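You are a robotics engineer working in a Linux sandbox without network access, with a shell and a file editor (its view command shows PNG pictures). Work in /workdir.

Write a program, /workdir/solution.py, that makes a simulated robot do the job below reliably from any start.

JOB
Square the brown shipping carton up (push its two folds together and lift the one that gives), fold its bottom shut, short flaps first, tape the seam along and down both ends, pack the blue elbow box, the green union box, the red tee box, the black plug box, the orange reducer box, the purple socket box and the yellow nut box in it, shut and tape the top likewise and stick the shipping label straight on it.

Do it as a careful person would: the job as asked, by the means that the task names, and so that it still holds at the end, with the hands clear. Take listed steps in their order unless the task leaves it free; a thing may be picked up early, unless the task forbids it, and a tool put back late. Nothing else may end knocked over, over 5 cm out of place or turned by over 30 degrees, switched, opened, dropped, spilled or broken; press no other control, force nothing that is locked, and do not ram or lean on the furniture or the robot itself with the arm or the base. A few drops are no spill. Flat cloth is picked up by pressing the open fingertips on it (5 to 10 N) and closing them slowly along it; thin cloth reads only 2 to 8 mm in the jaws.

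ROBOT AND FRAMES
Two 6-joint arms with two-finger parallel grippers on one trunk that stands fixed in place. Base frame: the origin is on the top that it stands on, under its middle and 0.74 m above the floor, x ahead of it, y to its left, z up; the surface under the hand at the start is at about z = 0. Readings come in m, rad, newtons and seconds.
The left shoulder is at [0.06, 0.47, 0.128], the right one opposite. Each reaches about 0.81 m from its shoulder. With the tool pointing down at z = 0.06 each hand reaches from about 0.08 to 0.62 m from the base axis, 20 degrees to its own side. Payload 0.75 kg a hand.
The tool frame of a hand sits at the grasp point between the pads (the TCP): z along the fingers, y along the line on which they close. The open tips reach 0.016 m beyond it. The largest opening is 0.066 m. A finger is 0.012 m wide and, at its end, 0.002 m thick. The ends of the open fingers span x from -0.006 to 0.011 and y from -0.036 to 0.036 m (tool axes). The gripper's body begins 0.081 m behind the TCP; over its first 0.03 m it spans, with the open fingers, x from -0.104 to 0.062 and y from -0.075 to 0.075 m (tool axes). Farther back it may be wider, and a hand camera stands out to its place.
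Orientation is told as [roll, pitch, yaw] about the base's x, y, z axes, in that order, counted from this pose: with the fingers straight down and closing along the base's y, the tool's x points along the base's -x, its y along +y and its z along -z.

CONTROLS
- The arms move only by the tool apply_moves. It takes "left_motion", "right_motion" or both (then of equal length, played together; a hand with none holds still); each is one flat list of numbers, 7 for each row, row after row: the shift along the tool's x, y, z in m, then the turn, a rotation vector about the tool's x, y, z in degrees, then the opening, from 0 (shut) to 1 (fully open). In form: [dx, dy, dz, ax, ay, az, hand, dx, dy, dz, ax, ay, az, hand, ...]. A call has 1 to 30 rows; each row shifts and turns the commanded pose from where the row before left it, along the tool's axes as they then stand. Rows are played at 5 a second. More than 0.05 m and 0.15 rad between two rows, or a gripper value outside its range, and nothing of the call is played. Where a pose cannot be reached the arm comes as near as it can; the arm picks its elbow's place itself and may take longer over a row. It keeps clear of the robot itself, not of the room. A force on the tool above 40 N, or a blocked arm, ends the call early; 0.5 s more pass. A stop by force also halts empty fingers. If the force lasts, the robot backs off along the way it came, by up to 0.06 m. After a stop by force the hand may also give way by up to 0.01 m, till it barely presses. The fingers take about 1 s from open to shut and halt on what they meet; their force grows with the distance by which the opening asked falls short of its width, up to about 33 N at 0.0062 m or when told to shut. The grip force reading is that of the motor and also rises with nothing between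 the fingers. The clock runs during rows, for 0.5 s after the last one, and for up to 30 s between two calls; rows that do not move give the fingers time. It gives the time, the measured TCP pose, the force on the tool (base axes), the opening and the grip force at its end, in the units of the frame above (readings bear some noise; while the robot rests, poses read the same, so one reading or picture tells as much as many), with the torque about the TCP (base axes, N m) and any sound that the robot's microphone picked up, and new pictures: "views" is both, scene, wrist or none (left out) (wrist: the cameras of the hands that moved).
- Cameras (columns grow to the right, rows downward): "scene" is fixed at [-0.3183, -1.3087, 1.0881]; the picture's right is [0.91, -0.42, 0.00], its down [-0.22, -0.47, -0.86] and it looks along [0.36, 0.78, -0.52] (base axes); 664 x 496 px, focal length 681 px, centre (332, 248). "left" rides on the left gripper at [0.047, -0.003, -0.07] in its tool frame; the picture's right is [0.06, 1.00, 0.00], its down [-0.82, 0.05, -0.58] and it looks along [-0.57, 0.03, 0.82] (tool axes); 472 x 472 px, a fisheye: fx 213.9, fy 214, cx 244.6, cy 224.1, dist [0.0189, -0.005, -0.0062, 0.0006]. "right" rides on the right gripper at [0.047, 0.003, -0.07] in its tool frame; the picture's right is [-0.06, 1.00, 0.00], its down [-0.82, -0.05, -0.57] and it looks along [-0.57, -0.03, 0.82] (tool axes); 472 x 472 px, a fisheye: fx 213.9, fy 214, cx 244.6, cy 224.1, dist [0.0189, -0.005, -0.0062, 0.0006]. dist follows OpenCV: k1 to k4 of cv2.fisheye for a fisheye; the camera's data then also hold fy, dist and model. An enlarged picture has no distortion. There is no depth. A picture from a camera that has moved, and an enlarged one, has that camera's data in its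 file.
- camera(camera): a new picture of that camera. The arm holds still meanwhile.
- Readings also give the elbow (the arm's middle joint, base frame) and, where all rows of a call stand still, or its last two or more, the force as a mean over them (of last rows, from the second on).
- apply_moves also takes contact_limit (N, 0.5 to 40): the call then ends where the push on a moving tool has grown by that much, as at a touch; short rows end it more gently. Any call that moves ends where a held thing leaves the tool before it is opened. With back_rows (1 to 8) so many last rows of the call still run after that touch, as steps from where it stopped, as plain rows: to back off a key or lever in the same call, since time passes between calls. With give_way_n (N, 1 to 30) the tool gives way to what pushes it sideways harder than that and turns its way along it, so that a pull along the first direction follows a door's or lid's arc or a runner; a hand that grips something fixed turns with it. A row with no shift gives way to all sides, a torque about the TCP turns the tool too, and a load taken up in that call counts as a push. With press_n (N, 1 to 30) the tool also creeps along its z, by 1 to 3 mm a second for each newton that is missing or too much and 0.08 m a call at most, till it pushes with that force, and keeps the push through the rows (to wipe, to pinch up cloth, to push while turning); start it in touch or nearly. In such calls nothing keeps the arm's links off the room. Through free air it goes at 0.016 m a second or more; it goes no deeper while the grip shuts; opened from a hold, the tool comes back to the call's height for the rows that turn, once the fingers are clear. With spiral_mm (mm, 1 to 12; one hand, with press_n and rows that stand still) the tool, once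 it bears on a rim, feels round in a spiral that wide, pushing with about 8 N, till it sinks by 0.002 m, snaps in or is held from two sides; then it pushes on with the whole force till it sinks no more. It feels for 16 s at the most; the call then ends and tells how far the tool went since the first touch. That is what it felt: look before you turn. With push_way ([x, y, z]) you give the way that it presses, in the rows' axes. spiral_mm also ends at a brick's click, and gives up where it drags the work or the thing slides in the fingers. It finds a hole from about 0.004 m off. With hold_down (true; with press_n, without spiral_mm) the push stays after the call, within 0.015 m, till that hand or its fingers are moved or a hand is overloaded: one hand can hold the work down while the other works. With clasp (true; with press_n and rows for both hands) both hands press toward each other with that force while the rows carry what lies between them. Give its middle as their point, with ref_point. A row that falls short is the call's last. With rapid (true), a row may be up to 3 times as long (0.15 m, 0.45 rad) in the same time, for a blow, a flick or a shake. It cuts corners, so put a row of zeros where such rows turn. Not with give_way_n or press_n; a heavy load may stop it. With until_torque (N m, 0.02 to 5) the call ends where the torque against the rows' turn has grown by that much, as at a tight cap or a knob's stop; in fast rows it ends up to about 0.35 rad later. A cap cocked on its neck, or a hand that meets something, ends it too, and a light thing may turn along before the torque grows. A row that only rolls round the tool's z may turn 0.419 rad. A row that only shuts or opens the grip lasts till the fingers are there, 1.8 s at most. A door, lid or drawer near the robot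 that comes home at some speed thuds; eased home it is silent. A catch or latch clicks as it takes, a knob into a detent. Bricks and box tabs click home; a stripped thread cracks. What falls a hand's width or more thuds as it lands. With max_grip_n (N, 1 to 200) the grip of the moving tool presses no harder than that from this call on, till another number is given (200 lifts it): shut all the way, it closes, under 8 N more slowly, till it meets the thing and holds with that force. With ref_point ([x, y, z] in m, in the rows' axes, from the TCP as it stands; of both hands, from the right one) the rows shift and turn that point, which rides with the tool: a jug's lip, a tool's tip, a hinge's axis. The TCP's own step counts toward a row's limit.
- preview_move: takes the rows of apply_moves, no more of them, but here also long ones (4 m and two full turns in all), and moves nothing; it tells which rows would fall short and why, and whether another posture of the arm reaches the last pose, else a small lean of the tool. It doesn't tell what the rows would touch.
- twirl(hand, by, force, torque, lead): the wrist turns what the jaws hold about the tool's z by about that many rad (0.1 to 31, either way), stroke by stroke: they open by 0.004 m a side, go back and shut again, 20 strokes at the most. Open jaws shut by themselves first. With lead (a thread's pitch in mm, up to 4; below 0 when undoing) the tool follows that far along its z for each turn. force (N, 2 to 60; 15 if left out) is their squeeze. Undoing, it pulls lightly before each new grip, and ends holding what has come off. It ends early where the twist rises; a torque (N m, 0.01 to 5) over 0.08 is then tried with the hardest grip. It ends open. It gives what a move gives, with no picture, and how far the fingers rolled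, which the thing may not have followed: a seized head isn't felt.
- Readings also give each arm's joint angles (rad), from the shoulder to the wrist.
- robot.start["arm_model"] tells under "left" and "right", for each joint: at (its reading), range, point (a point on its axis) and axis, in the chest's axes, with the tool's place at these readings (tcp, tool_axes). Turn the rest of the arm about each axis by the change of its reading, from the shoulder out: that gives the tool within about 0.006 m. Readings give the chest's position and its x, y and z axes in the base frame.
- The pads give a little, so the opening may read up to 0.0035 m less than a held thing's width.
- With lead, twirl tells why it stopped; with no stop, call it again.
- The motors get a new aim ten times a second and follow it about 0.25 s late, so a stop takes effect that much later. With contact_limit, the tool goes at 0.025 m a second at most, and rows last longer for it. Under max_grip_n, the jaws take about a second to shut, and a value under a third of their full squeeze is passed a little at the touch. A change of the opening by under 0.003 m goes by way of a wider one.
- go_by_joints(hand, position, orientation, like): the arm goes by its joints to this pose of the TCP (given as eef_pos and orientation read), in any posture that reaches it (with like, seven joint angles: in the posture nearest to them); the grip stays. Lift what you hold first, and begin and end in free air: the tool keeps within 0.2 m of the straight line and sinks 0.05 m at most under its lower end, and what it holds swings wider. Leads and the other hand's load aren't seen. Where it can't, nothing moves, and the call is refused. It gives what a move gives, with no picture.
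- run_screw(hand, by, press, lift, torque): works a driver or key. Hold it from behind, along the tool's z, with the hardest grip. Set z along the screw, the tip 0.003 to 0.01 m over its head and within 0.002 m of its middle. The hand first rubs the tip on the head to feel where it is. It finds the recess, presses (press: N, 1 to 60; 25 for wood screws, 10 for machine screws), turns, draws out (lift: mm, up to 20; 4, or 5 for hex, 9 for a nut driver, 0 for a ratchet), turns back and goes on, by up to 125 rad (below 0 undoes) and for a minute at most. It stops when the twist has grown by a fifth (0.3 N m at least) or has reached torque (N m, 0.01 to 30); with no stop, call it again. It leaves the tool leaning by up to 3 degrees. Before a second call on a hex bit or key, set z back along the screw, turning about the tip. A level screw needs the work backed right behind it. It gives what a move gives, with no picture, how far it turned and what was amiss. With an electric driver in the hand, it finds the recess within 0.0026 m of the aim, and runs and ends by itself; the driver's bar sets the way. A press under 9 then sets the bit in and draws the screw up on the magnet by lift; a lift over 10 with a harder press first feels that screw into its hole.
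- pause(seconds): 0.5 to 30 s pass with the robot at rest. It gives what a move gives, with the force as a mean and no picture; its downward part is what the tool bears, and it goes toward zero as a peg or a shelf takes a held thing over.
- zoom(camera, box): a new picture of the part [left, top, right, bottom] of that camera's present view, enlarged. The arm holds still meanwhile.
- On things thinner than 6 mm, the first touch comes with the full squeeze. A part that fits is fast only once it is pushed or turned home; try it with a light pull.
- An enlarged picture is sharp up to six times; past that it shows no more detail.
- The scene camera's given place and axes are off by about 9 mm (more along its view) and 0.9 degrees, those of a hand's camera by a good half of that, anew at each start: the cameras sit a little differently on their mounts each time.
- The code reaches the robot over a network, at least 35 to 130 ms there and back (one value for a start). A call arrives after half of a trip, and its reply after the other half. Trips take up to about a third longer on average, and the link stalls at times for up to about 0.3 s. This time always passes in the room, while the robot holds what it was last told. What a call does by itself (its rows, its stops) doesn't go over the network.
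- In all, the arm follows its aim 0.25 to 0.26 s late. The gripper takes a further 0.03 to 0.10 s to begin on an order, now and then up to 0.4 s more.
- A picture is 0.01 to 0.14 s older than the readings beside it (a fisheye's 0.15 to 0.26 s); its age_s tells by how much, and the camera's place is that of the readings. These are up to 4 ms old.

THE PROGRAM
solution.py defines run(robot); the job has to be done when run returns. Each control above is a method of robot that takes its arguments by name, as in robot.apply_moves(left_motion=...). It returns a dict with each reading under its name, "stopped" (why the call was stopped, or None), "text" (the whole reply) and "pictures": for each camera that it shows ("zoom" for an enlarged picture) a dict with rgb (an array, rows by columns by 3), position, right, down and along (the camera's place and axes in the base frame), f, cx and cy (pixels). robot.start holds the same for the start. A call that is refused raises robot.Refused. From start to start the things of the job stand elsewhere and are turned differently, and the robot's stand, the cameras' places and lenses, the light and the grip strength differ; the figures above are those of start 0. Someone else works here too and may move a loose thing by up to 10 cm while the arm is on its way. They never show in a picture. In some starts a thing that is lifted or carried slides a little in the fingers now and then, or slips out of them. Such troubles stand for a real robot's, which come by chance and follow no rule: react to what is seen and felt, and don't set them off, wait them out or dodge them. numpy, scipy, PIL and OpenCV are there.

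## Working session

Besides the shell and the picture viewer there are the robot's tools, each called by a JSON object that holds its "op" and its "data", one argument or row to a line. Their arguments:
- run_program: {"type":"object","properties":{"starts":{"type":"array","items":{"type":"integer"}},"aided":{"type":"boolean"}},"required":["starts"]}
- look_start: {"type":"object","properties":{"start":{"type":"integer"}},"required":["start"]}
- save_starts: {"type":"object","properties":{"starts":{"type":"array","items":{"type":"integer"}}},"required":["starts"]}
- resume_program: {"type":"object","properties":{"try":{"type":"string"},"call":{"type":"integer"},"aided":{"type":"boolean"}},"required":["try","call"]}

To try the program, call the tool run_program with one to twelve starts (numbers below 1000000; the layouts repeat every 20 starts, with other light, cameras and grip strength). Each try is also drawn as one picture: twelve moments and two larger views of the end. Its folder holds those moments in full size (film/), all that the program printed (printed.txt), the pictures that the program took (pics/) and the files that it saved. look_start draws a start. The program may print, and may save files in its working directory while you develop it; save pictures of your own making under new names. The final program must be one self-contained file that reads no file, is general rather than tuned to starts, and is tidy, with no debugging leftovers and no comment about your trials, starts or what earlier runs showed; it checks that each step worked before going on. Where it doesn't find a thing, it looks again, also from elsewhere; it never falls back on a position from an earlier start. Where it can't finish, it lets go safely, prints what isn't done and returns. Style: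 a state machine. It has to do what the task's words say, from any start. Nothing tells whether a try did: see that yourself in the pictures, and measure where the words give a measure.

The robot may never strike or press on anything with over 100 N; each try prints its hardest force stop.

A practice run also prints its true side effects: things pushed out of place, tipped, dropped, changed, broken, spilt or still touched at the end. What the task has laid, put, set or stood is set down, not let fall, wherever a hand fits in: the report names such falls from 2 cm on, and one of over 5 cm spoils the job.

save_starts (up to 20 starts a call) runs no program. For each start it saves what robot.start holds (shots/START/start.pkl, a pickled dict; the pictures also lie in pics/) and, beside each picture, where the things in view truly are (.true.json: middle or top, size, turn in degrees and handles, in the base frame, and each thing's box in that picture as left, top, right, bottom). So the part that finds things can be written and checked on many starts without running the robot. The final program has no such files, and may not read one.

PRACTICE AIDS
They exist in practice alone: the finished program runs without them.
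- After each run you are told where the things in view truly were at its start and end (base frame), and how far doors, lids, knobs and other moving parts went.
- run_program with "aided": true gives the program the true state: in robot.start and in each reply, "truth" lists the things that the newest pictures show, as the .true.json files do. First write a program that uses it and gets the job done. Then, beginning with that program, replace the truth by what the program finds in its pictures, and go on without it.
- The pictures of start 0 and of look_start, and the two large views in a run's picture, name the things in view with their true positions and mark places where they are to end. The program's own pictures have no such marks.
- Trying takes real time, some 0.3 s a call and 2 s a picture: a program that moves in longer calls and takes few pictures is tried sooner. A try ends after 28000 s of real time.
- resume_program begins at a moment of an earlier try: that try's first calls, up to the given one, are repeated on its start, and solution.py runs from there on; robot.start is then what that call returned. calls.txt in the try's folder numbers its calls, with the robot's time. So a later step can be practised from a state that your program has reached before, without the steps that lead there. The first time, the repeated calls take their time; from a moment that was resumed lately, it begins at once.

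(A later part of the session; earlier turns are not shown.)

```bash
cd /workdir; cat src/f_arms.py
```

```text
# ---------------------------------------------------------------- moving the arms

Pose = collections.namedtuple("Pose", "p R opening", defaults=(None, None, None))
TIP_AT = np.array([0.003, 0, TIP])


def tip_pose(point, R, opening=None):
    """The pose that brings the middle of the fingertips to a point."""
    return Pose(point - R @ TIP_AT, R, opening)


def between(a, b, t):
    return Pose(a.p + t * (b.p - a.p), a.R @ rot(t * rotvec(a.R.T @ b.R)), b.opening)


def steps_between(a, b, step, angle):
    return max(1, int(np.ceil(max(norm(b.p - a.p) / step, norm(rotvec(a.R.T @ b.R)) / angle) - 1e-6)))


def joint_leg(a, b, step):
    """Postures from a to b; where the wrist straightens, it alone moves, since its roll is not defined there."""
    corners = [a, b]
    if a[4] * b[4] < 0:
        straight, bend = a + (b - a) * a[4] / (a[4] - b[4]), np.eye(6)[4] * np.sign(a[4])
        corners = [a, straight + min(0.2, abs(a[4])) * bend, straight - min(0.2, abs(b[4])) * bend, b]
    parts = [np.linspace(u, v, int(np.abs((v - u) * [2, 2, 1.7, 0.9, 1, 0.7]).max() / step) + 2)[1:]
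             for u, v in zip(corners, corners[1:])]
    return np.vstack(parts)


class Room:
    """What one arm has to keep clear of."""

    def __init__(self, arms, hand, ignore=(), touch=(), other=True):
        """Things, or (thing, part) pairs, can be ignored; those to touch concern all but the fingers and their load."""
        belief, self.hand = arms.belief, hand
        self.opening = max(arms.opening[hand], arms.width(hand))
        self.carried, self.base = arms.carried(hand), belief.base(hand)
        solids, self.touched = ARM_BASE[hand] + ARM_BASE[OTHER[hand]] + POLE + arms.keep_out, []
        for name in belief.things():
            if name not in belief.holder and name not in ignore:
                own = [solid for i, solid in enumerate(belief.solids([name])) if (name, i) not in ignore]
                self.touched += range(len(solids), len(solids) + len(own)) if name in touch else []
                solids = solids + own
        self.halves = np.array([solid.half for solid, _, _ in solids])
        self.axes = np.hstack([R for _, R, _ in solids])
        self.origins = np.concatenate([p @ R for _, R, p in solids])
        self.walls = arms.walls
        self.other = arms.balls(OTHER[hand])[None] if other else None

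    def balls(self, q, opening=None):
        balls = arm_balls(self.hand, q, self.opening if opening is None else opening, self.carried)
        balls[..., :3] = balls[..., :3] @ self.base[0].T + self.base[1]
        return balls

    def gaps(self, q, opening=None, on_bench=False):
        """The least free space round the arm in each of an array of true postures."""
        balls = self.balls(q, opening)
        centres, radii = balls[..., :3], balls[..., 3]
        outside = np.abs(centres @ self.axes - self.origins).reshape(*radii.shape, -1, 3) - self.halves
        gaps = np.linalg.norm(np.maximum(outside, 0), axis=3) + np.minimum(outside.max(axis=3), 0) - radii[..., None]
        gaps[:, :UPPER_BALLS, :len(ARM_BASE[self.hand])] = 1
        gaps[:, :, :2 * len(ARM_BASE[self.hand]) + len(POLE)] -= 0.008
        gaps[:, FINGERS, self.touched] = gaps[:, LOAD, self.touched] = 1
        above = centres[..., 2] - radii
        if on_bench:
            above[:, FINGERS] = above[:, LOAD] = 1
        least = [gaps.min(axis=(1, 2)), above.min(axis=1),
                 ((self.walls - centres[..., :2]).min(axis=2) - radii).min(axis=1),
                 ball_gaps(balls[:, :ARM_BALLS - 2], balls[:, ARM_BALLS:])]
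        if self.other is not None:
            least.append(ball_gaps(balls, self.other))
        return np.min(least, axis=0)

    def route(self, start, goal, rng):
        """Corners of a clear path in joint space (a two-sided random tree, then shortened), or None."""
        end_gaps = self.gaps(np.array([start, goal]))

        def clear(a, b):
            q = joint_leg(a, b, 0.07)
            needed = np.minimum.reduce([np.full(len(q), 0.022)] + [
                gap - 0.002 + 0.03 * np.abs(q - end).max(axis=1) for end, gap in zip((start, goal), end_gaps)])
            return all((self.gaps(q[k::3]) >= needed[k::3]).all() for k in range(min(3, len(q))))

        def branch(tree, k):
            return (branch(tree, tree[k][1]) if k else []) + [tree[k][0]]

        def nearest(tree, q):
            return int(np.argmin([np.abs(node - q).sum() for node, _ in tree]))

        if clear(start, goal):
            return [start, goal]
        trees = [[(start, 0)], [(goal, 0)]]
        for k in range(700):
            tree, far = trees[k % 2], trees[1 - k % 2]
            aim = start + (goal - start) * rng.random() + rng.normal(size=6) * [0.5, 0.4, 0.4, 0.7, 0.7, 0.9] * (0.6 + k / 250)
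            parent = nearest(tree, aim)
            stride = aim - tree[parent][0]
            q = tree[parent][0] + stride * min(1, rng.choice([0.25, 0.6, 1.5]) / np.abs(stride).max())
            if joint_margin(q) < 0.08 or q[2] < 0.35 or abs(q[4]) < 0.2 or not clear(tree[parent][0], q):
                continue
            tree.append((q, parent))
            joint = nearest(far, q)
            if clear(q, far[joint][0]):
                path = branch(tree, len(tree) - 1) + branch(far, joint)[::-1]
                return self.shorten(path[::-1] if k % 2 else path, clear)
        return None

    @staticmethod
    def shorten(path, clear):
        short, i = [path[0]], 0
        while i < len(path) - 1:
            i = next(j for j in range(len(path) - 1, i, -1) if j == i + 1 or clear(path[i], path[j]))
            short.append(path[i])
        for _ in range(2):
            for i in range(1, len(short) - 1):
                q = (2 * short[i] + short[i - 1] + short[i + 1]) / 4
                if abs(q[4]) > 0.2 and clear(short[i - 1], q) and clear(q, short[i + 1]):
                    short[i] = q
        return short


Choice = collections.namedtuple("Choice", "score start postures openings option")


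class Arms:
    """Moves the true hands: the reading errors and the joints' lag are allowed for."""

    def __init__(self, robot, belief):
        self.robot, self.belief, self.reply = robot, belief, robot.start
        self.rng = np.random.default_rng(0)
        self.walls, self.keep_out = np.array([0.665, 0.585]), []
        self.opening = {h: min(FULL_OPENING, self.reply[h + "_width"]) for h in HANDS}
        self.command, self.aim, self.way, self.adrift = {}, {}, {}, set()
        self.heard, self.held_width = "", {}
        self.take(self.reply)
        for h in HANDS:
            self.start_from_reading(h)

    def take(self, reply):
        self.reply = {k: v for k, v in reply.items() if k != "pictures"}
        self.heard += reply.get("text") or ""
        for h in HANDS:
            joints = read_joints(reply, h)
            exact = inverse(h, *read_pose(reply, h), joints)
            self.belief.note_posture(h, joints if exact is None or np.abs(exact - joints).max() > 0.02 else exact)
            self.belief.set(h + " fingers", [max(0, reply[h + "_width"])], [0.0003])

    def settle(self, hand, picture):
        """A hand camera's picture tells where the arm has come to rest."""
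        R = frame(picture["along"], np.array(picture["down"], float)) @ CAMERA_AXES[hand].T
        q = inverse(hand, np.array(picture["position"]) - R @ CAMERA_AT[hand], R, self.belief.read[hand])
        if q is not None and np.abs(q - self.belief.read[hand]).max() < 0.2:
            self.belief.note_posture(hand, q)

    def start_from_reading(self, hand):
        self.command[hand] = read_pose(self.reply, hand)
        self.aim[hand], self.way[hand] = self.belief.read[hand].copy(), np.zeros(6)
        self.adrift.add(hand)

    def width(self, hand):
        return self.reply[hand + "_width"]

    def posture(self, hand):
        """The true posture that an arm aims at."""
        return self.aim[hand] + self.belief.joint_error(hand, self.aim[hand])

    def pose_of(self, hand, q):
        p, R = forward(hand, q)
        base_R, base_p = self.belief.base(hand)
        return Pose(base_R @ p + base_p, base_R @ R, self.opening[hand])

    def pose(self, hand):
        return self.pose_of(hand, self.posture(hand))

    def held_back(self, hand):
        """Where the TCP is less where it aims: a few millimetres in free air, more against something."""
        return forward(hand, self.belief.read[hand])[0] - forward(hand, self.aim[hand])[0]

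    def postures_for(self, hand, pose):
        base_R, base_p = self.belief.base(hand)
        return postures(hand, (pose.p - base_p) @ base_R, base_R.T @ pose.R)

    def solve(self, hand, pose, near):
        q = min(self.postures_for(hand, pose), key=lambda q: np.abs(q - near).sum(), default=None)
        return None if q is None or np.abs(q - near).max() > 1.6 else q

    def carried(self, hand):
        """Balls round what a hand holds, in its tool frame."""
        balls = []
        for name, holder in self.belief.holder.items():
            if holder == hand and name in CARRIED_BALLS:
                state, own = self.belief[name], CARRIED_BALLS[name]
                balls.append(np.column_stack([state[:3] + own[:, :3] @ attitude(state).T, own[:, 3]]))
        return balls

    def balls(self, hand):
        balls = arm_balls(hand, self.belief.true_joints(hand), self.width(hand), self.carried(hand))[0]
        base_R, base_p = self.belief.base(hand)
        balls[:, :3] = balls[:, :3] @ base_R.T + base_p
        return balls

    def limit_margin(self, hand, q):
        """Room to the joints' limits and to a stretched elbow, for true postures."""
        q = np.atleast_2d(q) - self.belief[hand][OFFSET]
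        return min(joint_margin(q).min(), q[:, 2].min() - 0.3)

    def rate(self, hand, options, room):
        """All usable ways to play one of the options (cost, poses, ...), the best first."""
        choices, here = [], self.posture(hand)
        for option in options:
            cost, poses = option[:2]
            openings = np.array([pose.opening or 0.0 for pose in poses])
            if self.belief.held_by(hand):
                openings = np.maximum(openings, self.width(hand))
            for start in self.postures_for(hand, poses[0]):
                path = [start]
                for pose in poses[1:]:
                    path.append(self.solve(hand, pose, path[-1]))
                    if path[-1] is None:
                        break
                else:
                    path = np.array(path)
                    margin = min(self.limit_margin(hand, path), np.abs(path[:, 4]).min() - 0.06)
                    gap = room.gaps(path, openings, on_bench=True).min() if margin > 0.03 else -1
                    if gap > 0.001:
                        score = min(margin / 0.2, gap / 0.02, 1) - cost - 0.01 * np.abs(start - here).sum()
                        choices.append(Choice(score, start, path, openings, option))
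        return sorted(choices, key=lambda choice: -choice.score)

    def choose(self, options, ignore=(), touch=(), other=True):
        """The best choice for each hand that has options; two hands' poses are paired off and must stay apart."""
        rooms = {h: Room(self, h, ignore, touch, other=other and len(options) == 1) for h in options}
        choices = {h: self.rate(h, options[h], rooms[h])[:10] for h in options}
        for h in options:
            if not choices[h]:
                raise Trouble(f"the {h} arm has no way to do this")
        if len(options) == 1:
            return {h: choices[h][0] for h in options}
        pairs = []
        for pair in itertools.product(*(choices[h] for h in HANDS)):
            gap = ball_gaps(*(rooms[h].balls(c.postures, c.openings) for h, c in zip(HANDS, pair))).min()
            if gap > 0:
                scores = [c.score for c in pair]
                pairs.append((min(scores) + 0.3 * max(scores) + 0.6 * min(1, gap / 0.015), pair))
        if not pairs:
            raise Trouble("the arms have no way to do this together")
        return dict(zip(HANDS, max(pairs, key=lambda scored: scored[0])[1]))

    def play(self, plans, **options):
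        """Run rows of (true posture, opening) for one or both hands. Tells whether they ran to their end."""
        count = max(len(plan) for plan in plans.values())
        rows, ways = [], {h: self.way[h] for h in plans}
        last = {h: (Pose(*self.command[h]), self.aim[h]) for h in plans}
        for k in range(count):
            row = {}
            for h, plan in plans.items():
                q, opening = plan[min(k, len(plan) - 1)]
                aim = q - self.belief.joint_error(h, q - self.belief[h][OFFSET])
                ways[h] = np.clip(ways[h] + (aim - last[h][1]) / 0.002, -1, 1)
                lag = joint_lag(gravity_torques(h, aim, self.belief.load[h]), ways[h])
                row[h] = Pose(*forward(h, aim - lag), opening), aim, ways[h]
            parts = max(steps_between(last[h][0], row[h][0], 0.047, 0.145) for h in plans)
            rows += [{h: (between(last[h][0], row[h][0], i / parts), *row[h][1:]) for h in plans}
                     for i in range(1, parts + 1)]
            last = row
        for first in range(0, len(rows), 30):
            motions = {h + "_motion": [] for h in plans}
            for row in rows[first:first + 30]:
                for h, (pose, self.aim[h], self.way[h]) in row.items():
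                    p, R = self.command[h]
                    numbers = np.r_[(pose.p - p) @ R, rotvec(R.T @ pose.R) / DEG, np.clip(pose.opening / FULL_OPENING, 0, 1)]
                    motions[h + "_motion"] += np.round(numbers, 7).tolist()
                    self.command[h], self.opening[h] = pose[:2], pose.opening
            self.take(self.robot.apply_moves(views="none", **motions, **options))
            astray = [h for h in plans if norm(self.held_back(h)) > 0.06
                      or np.abs(self.belief.read[h] - self.aim[h]).max() > 0.6]
            if self.reply["stopped"] or astray:
                for h in plans:
                    self.start_from_reading(h)
                self.check_loads()
                return False
        self.check_loads()
        return True

    def hold(self, name, hand, spread):
        self.belief.take_up(name, hand, spread)
        self.held_width[hand] = self.width(hand)

    def check_loads(self):
        for h in HANDS:
            name = self.belief.held_by(h)
            if name and self.width(h) < self.held_width[h] - 0.012:
                raise Slipped(name)

    def follow(self, step=0.02, must=True, **paths):
        """Move on straight lines through true poses; both hands' lists are played stage by stage together."""
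        now = {h: self.pose(h) for h in paths}
        near = {h: self.posture(h) for h in paths}
        plans = {h: [] for h in paths}
        for stage in itertools.zip_longest(*paths.values(), fillvalue=Pose()):
            goals = {h: Pose(*(old if new is None else new for old, new in zip(now[h], pose)))
                     for h, pose in zip(paths, stage)}
            count = max(steps_between(now[h], goals[h], step, 0.04 + 3.5 * step) for h in paths)
            for h in paths:
                for i in range(1, count + 1):
                    pose = between(now[h], goals[h], i / count)
                    near[h] = self.solve(h, pose, near[h])
                    if near[h] is None or joint_margin(near[h] - self.belief[h][OFFSET]) < 0.012:
                        raise Trouble(f"the {h} arm cannot follow the path")
                    plans[h].append((near[h], pose.opening))
            now = goals
        done = self.play(plans)
        if must and not done:
            raise Trouble("a move was stopped: " + str(self.reply["stopped"]))
        return done

    def grip(self, **openings):
        self.play({h: [(self.posture(h), opening)] * 2 for h, opening in openings.items()})

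    def pause(self, seconds):
        self.take(self.robot.pause(seconds=seconds))

    def regain(self, hand):
        """After a stop the robot's own aim is not known exactly; this sets it anew."""
        q = self.aim[hand]
        p, R = forward(hand, q - joint_lag(gravity_torques(hand, q, self.belief.load[hand]), np.zeros(6)))
        state = as_state(p, R @ FINGERS_DOWN)
        like = np.insert(q * ([-1, 1, 1, -1, 1, -1] if hand == "left" else 1), 2, 0)
        try:
            self.take(self.robot.go_by_joints(hand=hand, position=p.tolist(), orientation=state[[4, 5, 3]].tolist(),
                                              like=like.tolist()))
        except self.robot.Refused:
            return
        self.command[hand] = p, R
        self.adrift.discard(hand)
        if self.reply["stopped"]:
            self.start_from_reading(hand)

    def rows_along(self, hand, path, pace):
        dense = np.vstack([path[:1]] + [joint_leg(a, b, 0.02) for a, b in zip(path, path[1:])])
        elbow, _, tcp, frames = links(hand, dense)
        turned = np.linalg.norm(np.diff(frames[5], axis=0), axis=(1, 2)) / np.sqrt(2)
        effort = np.max([np.linalg.norm(np.diff(tcp, axis=0), axis=1) / 0.04, turned / 0.135,
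                         np.abs(np.diff(dense, axis=0)).max(axis=1) / 0.19], axis=0) / pace
        clock = np.r_[0, np.cumsum(effort)]
        count = int(clock[-1]) + 2
        speed = np.minimum(1, np.minimum(np.arange(count), np.arange(count)[::-1]) * 0.6 + 0.5)
        times = np.cumsum(speed) / speed.sum() * clock[-1]
        return np.column_stack([np.interp(times, clock, column) for column in dense.T])

    def travel(self, pace=1.0, ignore=(), **goals):
        """Bring one or both arms to true postures by planned paths that touch nothing."""
        for attempt in range(3):
            for h in goals:
                if h in self.adrift and Room(self, h, ignore).gaps(self.posture(h))[0] > 0.012:
                    self.regain(h)
            if all(self.run_plan(plan) for plan in self.plan(goals, pace, ignore)):
                short = [h for h in goals if norm(self.held_back(h)) > 0.012 + 0.03 * self.belief.load[h]]
                if not short:
                    return
                for h in short:
                    self.start_from_reading(h)
        raise Trouble("an arm did not arrive")

    def run_plan(self, plan):
        """Play rows of postures. Arms that meet something go back a little the way they came."""
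        plan = {h: np.vstack([self.posture(h), rows]) for h, rows in plan.items()}
        done = self.play({h: [(q, self.opening[h]) for q in rows[1:]] for h, rows in plan.items()})
        stopped = self.reply["stopped"]
        if stopped:
            reached = {h: np.abs(rows - self.posture(h)).sum(axis=1).argmin() for h, rows in plan.items()}
            self.play({h: [(q, self.opening[h]) for q in plan[h][:max(k, 1)][::-1][:4]] for h, k in reached.items()})
            if "upper arm" in stopped:
                self.walls[1] -= 0.01
            raise Trouble("an arm met something on its way")
        return done

    def plan(self, goals, pace, ignore):
        """Rows for the arms in turn, or for both at once where they stay well apart."""
        for order in itertools.permutations(goals):
            plans, rooms = {}, {}
            for h in order:
                rooms[h] = Room(self, h, ignore)
                if plans:
                    rooms[h].other = rooms[OTHER[h]].balls(goals[OTHER[h]])
                path = rooms[h].route(self.posture(h), goals[h], self.rng)
                if path is None:
                    break
                plans[h] = self.rows_along(h, np.array(path), pace)
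            else:
                if len(plans) == 2:
                    k = np.arange(max(len(rows) for rows in plans.values()))
                    gaps = ball_gaps(*(rooms[h].balls(plans[h][np.minimum(k, len(plans[h]) - 1)]) for h in HANDS))
                    if gaps.min() >= min(0.04, gaps[0], gaps[-1]):
                        return [plans]
                return [{h: plans[h]} for h in order]
        raise NoPath("no clear path")
```

```bash
cd /workdir; cat src/g_eyes.py src/h_handwork.py src/i_survey.py
```

```text
# ---------------------------------------------------------------- finding and following the things

UNMOVED = np.array([0.0003, 0.0003, 0, 0.2 * DEG, 0, 0])
JUST_FOUND = np.array([0.007, 0.007, 0.0004, 7 * DEG, 0.002, 0.002])
FOLDED_FLAT, FLAT_LEVEL = 2 * DEG, 0.0066
BOX_STANCES = ((BOX_SIZE[2] / 2, 0, 0), (BOX_SIZE[1] / 2, 90 * DEG, 0), (BOX_SIZE[0] / 2, 0, 89.5 * DEG))


def lying_carton(middle, yaw, skew):
    """The state of the carton on its front wall, with the flaps straight."""
    level = CARD + WIDTH / 2 * np.sin(skew)
    return np.r_[middle[:2], level, yaw, 90 * DEG, 0, skew, np.zeros(8)]


def shows_label(view, state):
    """Whether a box in this state would have a white label on a face that the camera sees."""
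    R, steps = attitude(state), np.linspace(-0.7, 0.7, 6)
    eye = (view.p - state[:3]) @ R
    for axis in np.flatnonzero(np.abs(unit(eye)) > 0.3):
        face = np.insert(list(itertools.product(steps, steps)), axis, np.sign(eye[axis]), axis=1)
        brightness = view.sample(view.pixels(state[:3] + face * BOX_SIZE / 2 @ R.T)[None]).min(axis=2)
        if (brightness > 0.55).mean() > 0.3:
            return True
    return False


class Eyes:
    """Takes pictures and keeps the estimate in step with them."""

    def __init__(self, robot, arms):
        self.robot, self.arms, self.belief = robot, arms, arms.belief
        self.white, self.whole = {}, {}
        self.tumbled, self.unsure, self.doubts = set(), set(), []

    def view(self, camera, picture):
        if camera != "scene" and picture.get("model") == "fisheye":
            self.arms.settle(camera, picture)
        balls = np.vstack([self.arms.balls(h)[:ARM_BALLS - 1 if h == camera else LOAD.start] for h in HANDS])
        view = View(picture, camera, self.belief, balls, self.white.get(camera))
        self.white[camera] = view.white
        self.whole.setdefault(camera, view)
        return view

    def look(self, camera):
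        return self.view(camera, self.robot.camera(camera=camera)["pictures"][camera])

    def close_up(self, point, radius, camera="scene"):
        """An enlarged picture of a ball of space."""
        whole = self.whole[camera]
        whole.place()
        half = np.minimum(whole.focal[0] * radius / norm(point - whole.p), whole.size[1] / 2) * whole.size / whole.size[1]
        centre = np.clip(whole.pixels(np.asarray(point, float)), half, whole.size - half)
        box = np.round(np.r_[centre - half, centre + half]).astype(int).tolist()
        return self.view(camera, self.robot.zoom(camera=camera, box=box)["pictures"]["zoom"])

    def study(self, views, fingers=False, guesses=()):
        """Refine the whole estimate. What is not where it should be is searched for in the same pictures."""
        belief = self.belief
        names = [n for n in belief.things() if n in THINGS or fingers and n.split()[0] in [v.camera for v in views]]
        for name in names:
            if name in THINGS and name != "leaflet":
                belief.loosen(name, UNMOVED)
        before = belief.snapshot()
        match = fit_edges(views, names)
        lost = [n for n in names if match.denies(n) or n in ("carton", "gun") and match.flaws(n) or n == "carton" and guesses]
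        if lost:
            belief.restore(before)
            for name in lost:
                if not (self.seek_carton(views, guesses) if name == "carton" else self.seek(name, views)):
                    names.remove(name)
                    self.unsure.add(name)
            match = fit_edges(views, names) if names else Match()
        self.unsure -= {name for name in names if match.confirms(name)}
        if match.confirms("carton"):
            self.doubts = []
        return match

    def trial(self, name, state, spread, views, alone=False):
        """How well a thing's outline can be fitted from one starting state; the estimate stays as it is."""
        belief = self.belief
        before, absent = belief.snapshot(), set(belief.absent)
        if alone:
            belief.cov[:] = 0
        belief.set(name, state, spread)
        seen, matched = fit_edges(views, [name], rounds=3).tally(name)
        fitted = belief[name].copy()
        belief.restore(before)
        belief.absent = absent
        for view in views:
            view.place()
        return Trial(matched - 0.8 * (seen - matched), matched >= max(10, 0.6 * seen), fitted)

    def guesses(self, name, colours):
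        """States in which a thing would explain a patch of its colour."""
        if name in BOXES:
            stances = BOX_STANCES if name in self.tumbled else BOX_STANCES[:1]
            return [[(*p[:2], z, yaw, roll, pitch) for z, roll, pitch in stances for yaw in np.arange(4) * np.pi / 4]
                    for p, area in colours.patches(name, 0.022) if 0.0005 < area < 0.007 and p[1] > -0.2]
        if name == "carton":
            return [[lying_carton(p, yaw * DEG, FOLDED_FLAT) for yaw in (-120, -90, -60)]
                    for p, area in colours.patches("card", FLAT_LEVEL) if area > 0.008]
        if name == "feeder":
            return [[(*p[:2], FEEDER_SIZE[2] / 2, yaw * DEG, 0, 0) for yaw in (-130, -90, -50)]
                    for p, area in colours.patches("slate", 0.04) if 0.002 < area < 0.03]
        if name == "gun":
            turns = itertools.product(range(0, 360, 40), (0, 180)) if name in self.tumbled else [(-35, 0), (0, 0), (35, 0)]
            states = [np.array([0, 0, GUN_WIDTH / 2, yaw * DEG, roll * DEG, 0]) for yaw, roll in turns]
            return [[state + np.r_[(p - attitude(state) @ ROLL) * FLAT, 0, 0, 0] for state in states]
                    for p, area in colours.patches("tape", 0.035) if 0.002 < area < 0.016]
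        if name == "leaflet":
            return [[(x, y, 0, 0, 0, 30 * DEG) for x in (0.46, 0.54)] for y in (-0.03, 0.04, 0.11)]
        return []

    def seek(self, name, views):
        """Search each picture for a thing that rests on the bench. Tells whether it was found."""
        belief = self.belief
        if name in belief.holder or name not in THINGS:
            return False
        reach = {"carton": 0.09, "feeder": 0.05, "leaflet": 0.045}.get(name, 0.02)
        swing = (8 if name == "leaflet" else 22) * DEG
        spread = np.r_[JUST_FOUND, 0.002, np.full(8, 0.004)] if name == "carton" else JUST_FOUND
        anywhere = name not in belief or name in self.unsure or name in self.tumbled
        trials = []
        for view in views:
            colours = ColourMap(view, name)
            groups = [group for group in self.guesses(name, colours) if anywhere or norm(group[0][:2] - belief[name][:2]) < 0.18]
            found = [best_by_colour([colours], group, reach, swing) for group in groups[:8]]
            for state, support, _ in sorted(found, key=lambda f: -f[1] * f[2])[:3 if name == "black" else 2]:
                if support > (0.1 if name == "leaflet" else 0.35):
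                    for turned in (0, 45, 90, 135) if name in BOXES else (0,):
                        trial = self.trial(name, state + turned * DEG * np.eye(len(state))[3], spread, [view], alone=True)
                        if trial.good and (name != "black" or shows_label(view, trial.state)):
                            trials.append((trial, view))
        if trials:
            best, view = max(trials, key=lambda pair: pair[0].score)
            belief.set(name, best.state, spread)
            belief.tie(name, view.p, view.twists())
        return bool(trials)

    def seek_carton(self, views, guesses):
        """Search round the carton's expected state and some others, then for the flaps that do not fit."""
        belief = self.belief
        spread = np.maximum(belief.spread("carton"), np.r_[0.008, 0.008, 0, 4 * DEG, np.zeros(11)])
        starts = [belief["carton"].copy(), *guesses, *self.doubts]
        trials = [self.trial("carton", state, spread, views) for state in starts]
        if not max(trials, key=lambda t: t.score).good:
            maps = [ColourMap(view, "carton") for view in views]
            moved = [best_by_colour(maps, [state], 0.09, 25 * DEG)[0] for state in starts]
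            trials += [self.trial("carton", state, spread, views) for state in moved]
        best = max(trials, key=lambda t: t.score)
        before = belief.snapshot()
        belief.set("carton", best.state, spread)
        if belief["carton"][SKEW] > 45 * DEG and abs(belief["carton"][4]) < 20 * DEG:
            for flap in (FRONT, BACK, RIGHT, LEFT):
                self.seek_flap(views, flap)
            best = self.trial("carton", belief["carton"].copy(), belief.spread("carton"), views)
        if not best.good:
            belief.restore(before)
        return best.good

    def seek_flap(self, views, flap):
        """Try an upper flap at every angle, and take the best if it is clearly better than the expected one."""
        state = self.belief["carton"]

        def support(angle):
            state[UPPER + flap], total = angle, 0.0
            for view in views:
                outline = Outline(view, ["carton"], only=4 + flap)
                if len(outline.point):
                    offsets, strength, hidden = outline.search(8)
                    near = np.abs(offsets) < 1 + 0.003 * view.focal[0] / outline.dist[:, None]
                    met = ((strength > 0.15) & near).any(axis=1)
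                    total += met.sum() - 0.7 * (~met & ~hidden & ~outline.alike).sum()
            return total

        expected = state[UPPER + flap]
        angles = np.r_[expected, np.arange(-70, 96, 5) * DEG]
        scores = np.array([support(angle) for angle in angles])
        state[UPPER + flap] = expected
        if scores.max() > max(scores[0], 0) + 8:
            self.belief.set("carton", [angles[scores.argmax()]], [4 * DEG], first=UPPER + flap)


Trial = collections.namedtuple("Trial", "score good state")


# ---------------------------------------------------------------- what all the skills share

BENCH_MIDDLE = np.array([0.3, 0.0, 0.0])


def vantage(target, azimuth, pitch, distance, roll=0.0, opening=FULL_OPENING):
    """The pose from which a hand's camera sees a point just clear of the fingers."""
    sight = heading(azimuth, pitch)
    R = rot(sight * roll * DEG) @ frame(sight, heading(azimuth + 90)) @ turn(1, 15 * DEG)
    return Pose(target - distance * sight - R @ CAMERA_AT["left"], R, opening)


def rolled(R, flip):
    return R @ HALF_ROLL if flip else R


class Script:
    """Named stages of poses for one or both hands."""

    def __init__(self, arms, stages, variants):
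        self.arms, self.stages, self.variants = arms, stages, variants

    def run(self, *names, step=0.012, slack=None):
        """Play stages; slack is how far a hand may be held back at the end of each before it counts as jammed."""
        for name in names:
            paths = {h: stages[name] for h, stages in self.stages.items() if stages.get(name)}
            self.arms.follow(step=step, **paths)
            if slack and max(norm(self.arms.held_back(h)) for h in paths) > slack:
                raise Trouble(f"a hand jammed at '{name}'")


class Handwork:
    def __init__(self, robot):
        self.robot, self.belief = robot, Belief()
        self.arms = Arms(robot, self.belief)
        self.eyes = Eyes(robot, self.arms)

    def open_to(self, openings):
        changed = {h: opening for h, opening in openings.items()
                   if abs(opening - self.arms.opening[h]) > 0.001 and not self.belief.held_by(h)}
        if changed:
            self.arms.grip(**changed)

    def go(self, choices):
        """Travel to the first poses of the choices. An idle arm that is in the way steps aside."""
        self.open_to({h: choice.option[1][0].opening for h, choice in choices.items()})
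        pace = 0.6 if "gun" in self.belief.holder or "label" in self.belief.holder else 1.0
        goals = {h: choice.start for h, choice in choices.items()}
        for h, choice in choices.items():
            if OTHER[h] not in choices:
                room = Room(self.arms, h)
                if ball_gaps(room.balls(choice.postures, choice.openings), room.other).min() < 0.05:
                    self.rest(OTHER[h])
        try:
            self.arms.travel(pace, **goals)
        except NoPath:
            self.rest(*HANDS)
            self.arms.travel(pace, **goals)

    def rest(self, *hands):
        """Bring hands out of the way, each over its own side of the bench."""
        for h in hands:
            spots = [(0.01 * k, [Pose(np.array([x, y * SIDE[h], z]), turn(1, -lean * DEG) @ FINGERS_DOWN, self.arms.opening[h])])
                     for k, (z, x, y, lean) in enumerate(itertools.product((0.24, 0.3), (0.36, 0.3), (0.42, 0.36), (20, 45)))]
            choice = self.arms.choose({h: spots}, other=False)[h]
            self.arms.travel(0.6 if self.belief.held_by(h) else 1.0, **{h: choice.start})

    def face(self, target, hands, attempt=0, distance=0.3, pitch=45):
        """Turn hand cameras on a point, from another side at each attempt."""
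        options = {}
        for h in hands:
            bearing = azimuth_of(target - SHOULDER[h]) + (0, 30, -30, 55)[attempt % 4] * SIDE[h]
            options[h] = [(abs(aside) / 200 + abs(steeper) / 150 + abs(share - 1),
                           [vantage(target, bearing + aside, min(88, pitch + steeper), share * distance)])
                          for aside in (0, -25, 25, -55, 55) for steeper in (0, 15, -15, 35) for share in (1, 0.8, 1.2)]
        self.go(self.arms.choose(options, other=False))

    def glance(self, name, hands, guesses=()):
        """Look at a thing from where the hands are, and with the scene camera."""
        radius = 0.24 if name in ("carton", "gun") else 0.14
        views = [self.eyes.look(h) for h in hands] + [self.eyes.close_up(self.belief.pose(name)[0], radius)]
        return self.eyes.study(views, guesses=guesses)

    def inspect(self, name, hands=HANDS, guesses=()):
        """Step back and look a thing over; if it does not show, look from elsewhere."""
        for attempt in range(4):
            target = self.belief.pose(name)[0]
            self.face(target + 0.3 * target[2] * Z, hands, attempt)
            match = self.glance(name, hands, guesses)
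            if match.confirms(name):
                return match
            self.eyes.tumbled.add(name)
            if name != "carton" and attempt and self.search(name):
                return self.glance(name, hands)
        raise Trouble(f"the {name} is not to be seen")

    def search(self, name):
        """Look the whole bench over for a thing."""
        spots = [np.array([x, y, 0.0]) for y in (0.38, 0.15, -0.2, -0.42) for x in (0.08, 0.25, 0.48)]
        usual = self.belief.pose(name)[0] if name in self.belief else np.array([0.3, 0.35 if name in BOXES else -0.3, 0])
        if self.seen(name, "scene"):
            return True
        for spot in sorted(spots, key=lambda spot: norm(spot - usual)):
            hand = "left" if spot[1] > 0 else "right"
            hand = OTHER[hand] if self.belief.held_by(hand) else hand
            try:
                self.face(spot, [hand], pitch=60)
            except Trouble:
                continue
            if self.seen(name, hand):
                return True
        return False

    def seen(self, name, camera):
        views = [self.eyes.look(camera)]
        return self.eyes.seek(name, views) and self.eyes.study(views).confirms(name)

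    def options(self, maker, variants):
        """Options for Arms.choose from a maker of stages; the two hands' stages are padded to equal length."""
        made = {h: [(cost, maker(h, *variant), variant) for cost, *variant in variants[h]] for h in variants}
        samples = [made[h][0][1] for h in made]
        lengths = {name: max(len(stages.get(name, ())) for stages in samples) for name in max(samples, key=len)}

        def flatten(stages):
            poses = []
            for name, length in lengths.items():
                poses += stages.get(name, [])
                poses += poses[-1:] * (length - len(stages.get(name, ())))
            return poses

        return {h: [(cost, flatten(stages), variant) for cost, stages, variant in made[h]] for h in made}

    def script(self, maker, variants):
        return Script(self.arms, {h: maker(h, *variant) for h, variant in variants.items()}, variants)

    def prepare(self, name, maker, variants, ignore=(), touch=None):
        """Choose how the hands work on a thing, go to the first poses, and aim anew after a last look.

        The maker gives a hand's stages for a variant; variants lists (cost, *variant) for each hand.
        """
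        for _ in range(4):
            choices = self.arms.choose(self.options(maker, variants), ignore, touch or [name], other=False)
            self.go(choices)
            p, R = self.belief.pose(name)
            self.glance(name, list(variants))
            now_p, now_R = self.belief.pose(name)
            if name in self.eyes.unsure:
                self.inspect(name, list(variants))
            elif norm(now_p - p) < 0.015 and norm(rotvec(R.T @ now_R)) < 8 * DEG:
                return self.script(maker, {h: choice.option[2] for h, choice in choices.items()})
        raise Trouble(f"the {name} does not stay in one place")

    def withdraw(self, hand, distance=0.07):
        """Draw a hand back from whatever it is at, by the first way that the arm can go."""
        pose = self.arms.pose(hand)
        back = -pose.R[:, 2]
        for share, way in itertools.product((1, 0.5), (back + 0.7 * Z, Z, back)):
            try:
                return self.arms.follow(must=False, **{hand: [Pose(pose.p + share * distance * unit(way))]})
            except Trouble:
                continue
        return False

    def bear_down(self, hands, depth, least=0.012):
        """Lower fingertips that are near a surface until their aim lies this deep in it."""
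        for _ in range(4):
            lacking = {h: depth - self.arms.held_back(h)[2] for h in hands}
            if max(abs(value) for value in lacking.values()) < 0.0013:
                return
            self.arms.follow(step=0.004, **{h: [Pose(self.arms.pose(h).p - np.clip(value, -least, least) * Z)]
                                            for h, value in lacking.items()})


# ---------------------------------------------------------------- the first look round

WANTED = ("carton", "gun", "feeder", "leaflet", *BOXES)


class Surveying(Handwork):
    """Finds all the things, and learns the arms' reading errors by viewing them from varied postures."""

    def find_missing(self, view):
        for name in WANTED:
            if name not in self.belief or name in self.eyes.unsure:
                self.eyes.seek(name, [view])

    def take_stock(self, camera):
        view = self.eyes.look(camera)
        if "carton" not in self.belief:
            self.eyes.seek("carton", [view])
        over_bench = camera in HANDS and self.belief.tool(camera)[1][2, 2] < -0.85
        if "carton" in self.belief:
            self.eyes.study([view], fingers=over_bench)
        self.find_missing(view)
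        return view

    def find_side_wall(self, view):
        """The left elbow may swing out as far as the foot of the wall, where the bright bench ends."""
        across = np.arange(0.5, 0.76, 0.002)
        pixels = view.pixels(np.array([[(x, y, 0) for y in across] for x in np.linspace(0.2, 0.6, 11)]))
        bright = view.sample(pixels).mean(axis=2) > 0.55
        ends = [np.flatnonzero(row[:-12] & ~np.convolve(row, np.ones(12), "valid")[1:].astype(bool) & shown[12:])
                for row, shown in zip(bright, view.shows(pixels))]
        feet = np.array([across[end[0]] for end in ends if len(end)])
        if len(feet) >= 6 and (np.abs(feet - np.median(feet)) < 0.008).sum() >= 6:
            self.arms.walls[1] = np.median(feet) - 0.002

    def varied_postures(self, hand, target, count):
        """Postures that all show a point and differ as much as possible, in a short order."""
        rng, bearing = self.arms.rng, azimuth_of(target - SHOULDER[hand])
        options = [(0, [vantage(target + rng.uniform(-0.06, 0.06, 3) * FLAT, bearing + rng.uniform(-80, 80),
                                rng.uniform(32, 80), rng.uniform(0.24, 0.32), rng.uniform(-150, 150))]) for _ in range(150)]
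        usable = [c.start for c in self.arms.rate(hand, options, Room(self.arms, hand)) if c.score > 0.85]
        picked = [self.arms.posture(hand)]
        weights = np.array([2.5, 2.5, 2, 0.8, 1.3, 0.5])
        for _ in range(min(count, len(usable))):
            picked.append(max(usable, key=lambda q: min(norm(weights * (q - other)) for other in picked)))
        tours = ([picked[0], *order, picked[0]] for order in itertools.permutations(picked[1:]))
        return min(tours, key=lambda tour: np.abs(np.diff(tour, axis=0)).max(axis=1).sum())[1:-1]

    def survey(self):
        arms, belief, eyes = self.arms, self.belief, self.eyes
        for camera in ("scene", *HANDS):
            eyes.view(camera, self.robot.start["pictures"][camera])
        arms.keep_out = [fixture((0.4, 0, 0), (0.7, 1.4, 0.2)), fixture((0.58, 0.03, 0.15), (0.2, 0.6, 0.3))]
        self.open_to(dict.fromkeys(HANDS, FULL_OPENING))
        self.rest(*HANDS)
        self.find_missing(eyes.close_up(BENCH_MIDDLE, 0.45))
        for hand in HANDS:
            for attempt in range(4):
                middle = belief["carton"][:3] * FLAT if "carton" in belief else BENCH_MIDDLE
                self.face(middle + 0.06 * SIDE[hand] * Y, [hand], attempt, pitch=75)
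                self.take_stock(hand)
                if "carton" in belief and "carton" not in eyes.unsure:
                    break
            else:
                raise Trouble("the carton is not to be seen")
            for q in self.varied_postures(hand, belief["carton"][:3] * FLAT, 5):
                try:
                    arms.travel(**{hand: q})
                except NoPath:
                    continue
                self.take_stock(hand)
            for x, y in ((0.1, 0.26), (0.25, 0.36), (0.44, 0.33))[hand == "right":]:
                self.face(np.array([x, y * SIDE[hand], 0]), [hand], pitch=75)
                view = self.take_stock(hand)
                if hand == "left":
                    self.find_side_wall(view)
            self.rest(hand)
        eyes.study([eyes.close_up(BENCH_MIDDLE, 0.4)])
        for name in WANTED:
            if name not in belief and not self.search(name) and name != "leaflet":
                raise Trouble(f"the {name} is not to be seen")
        arms.keep_out = [] if "leaflet" in belief else arms.keep_out[1:]
```

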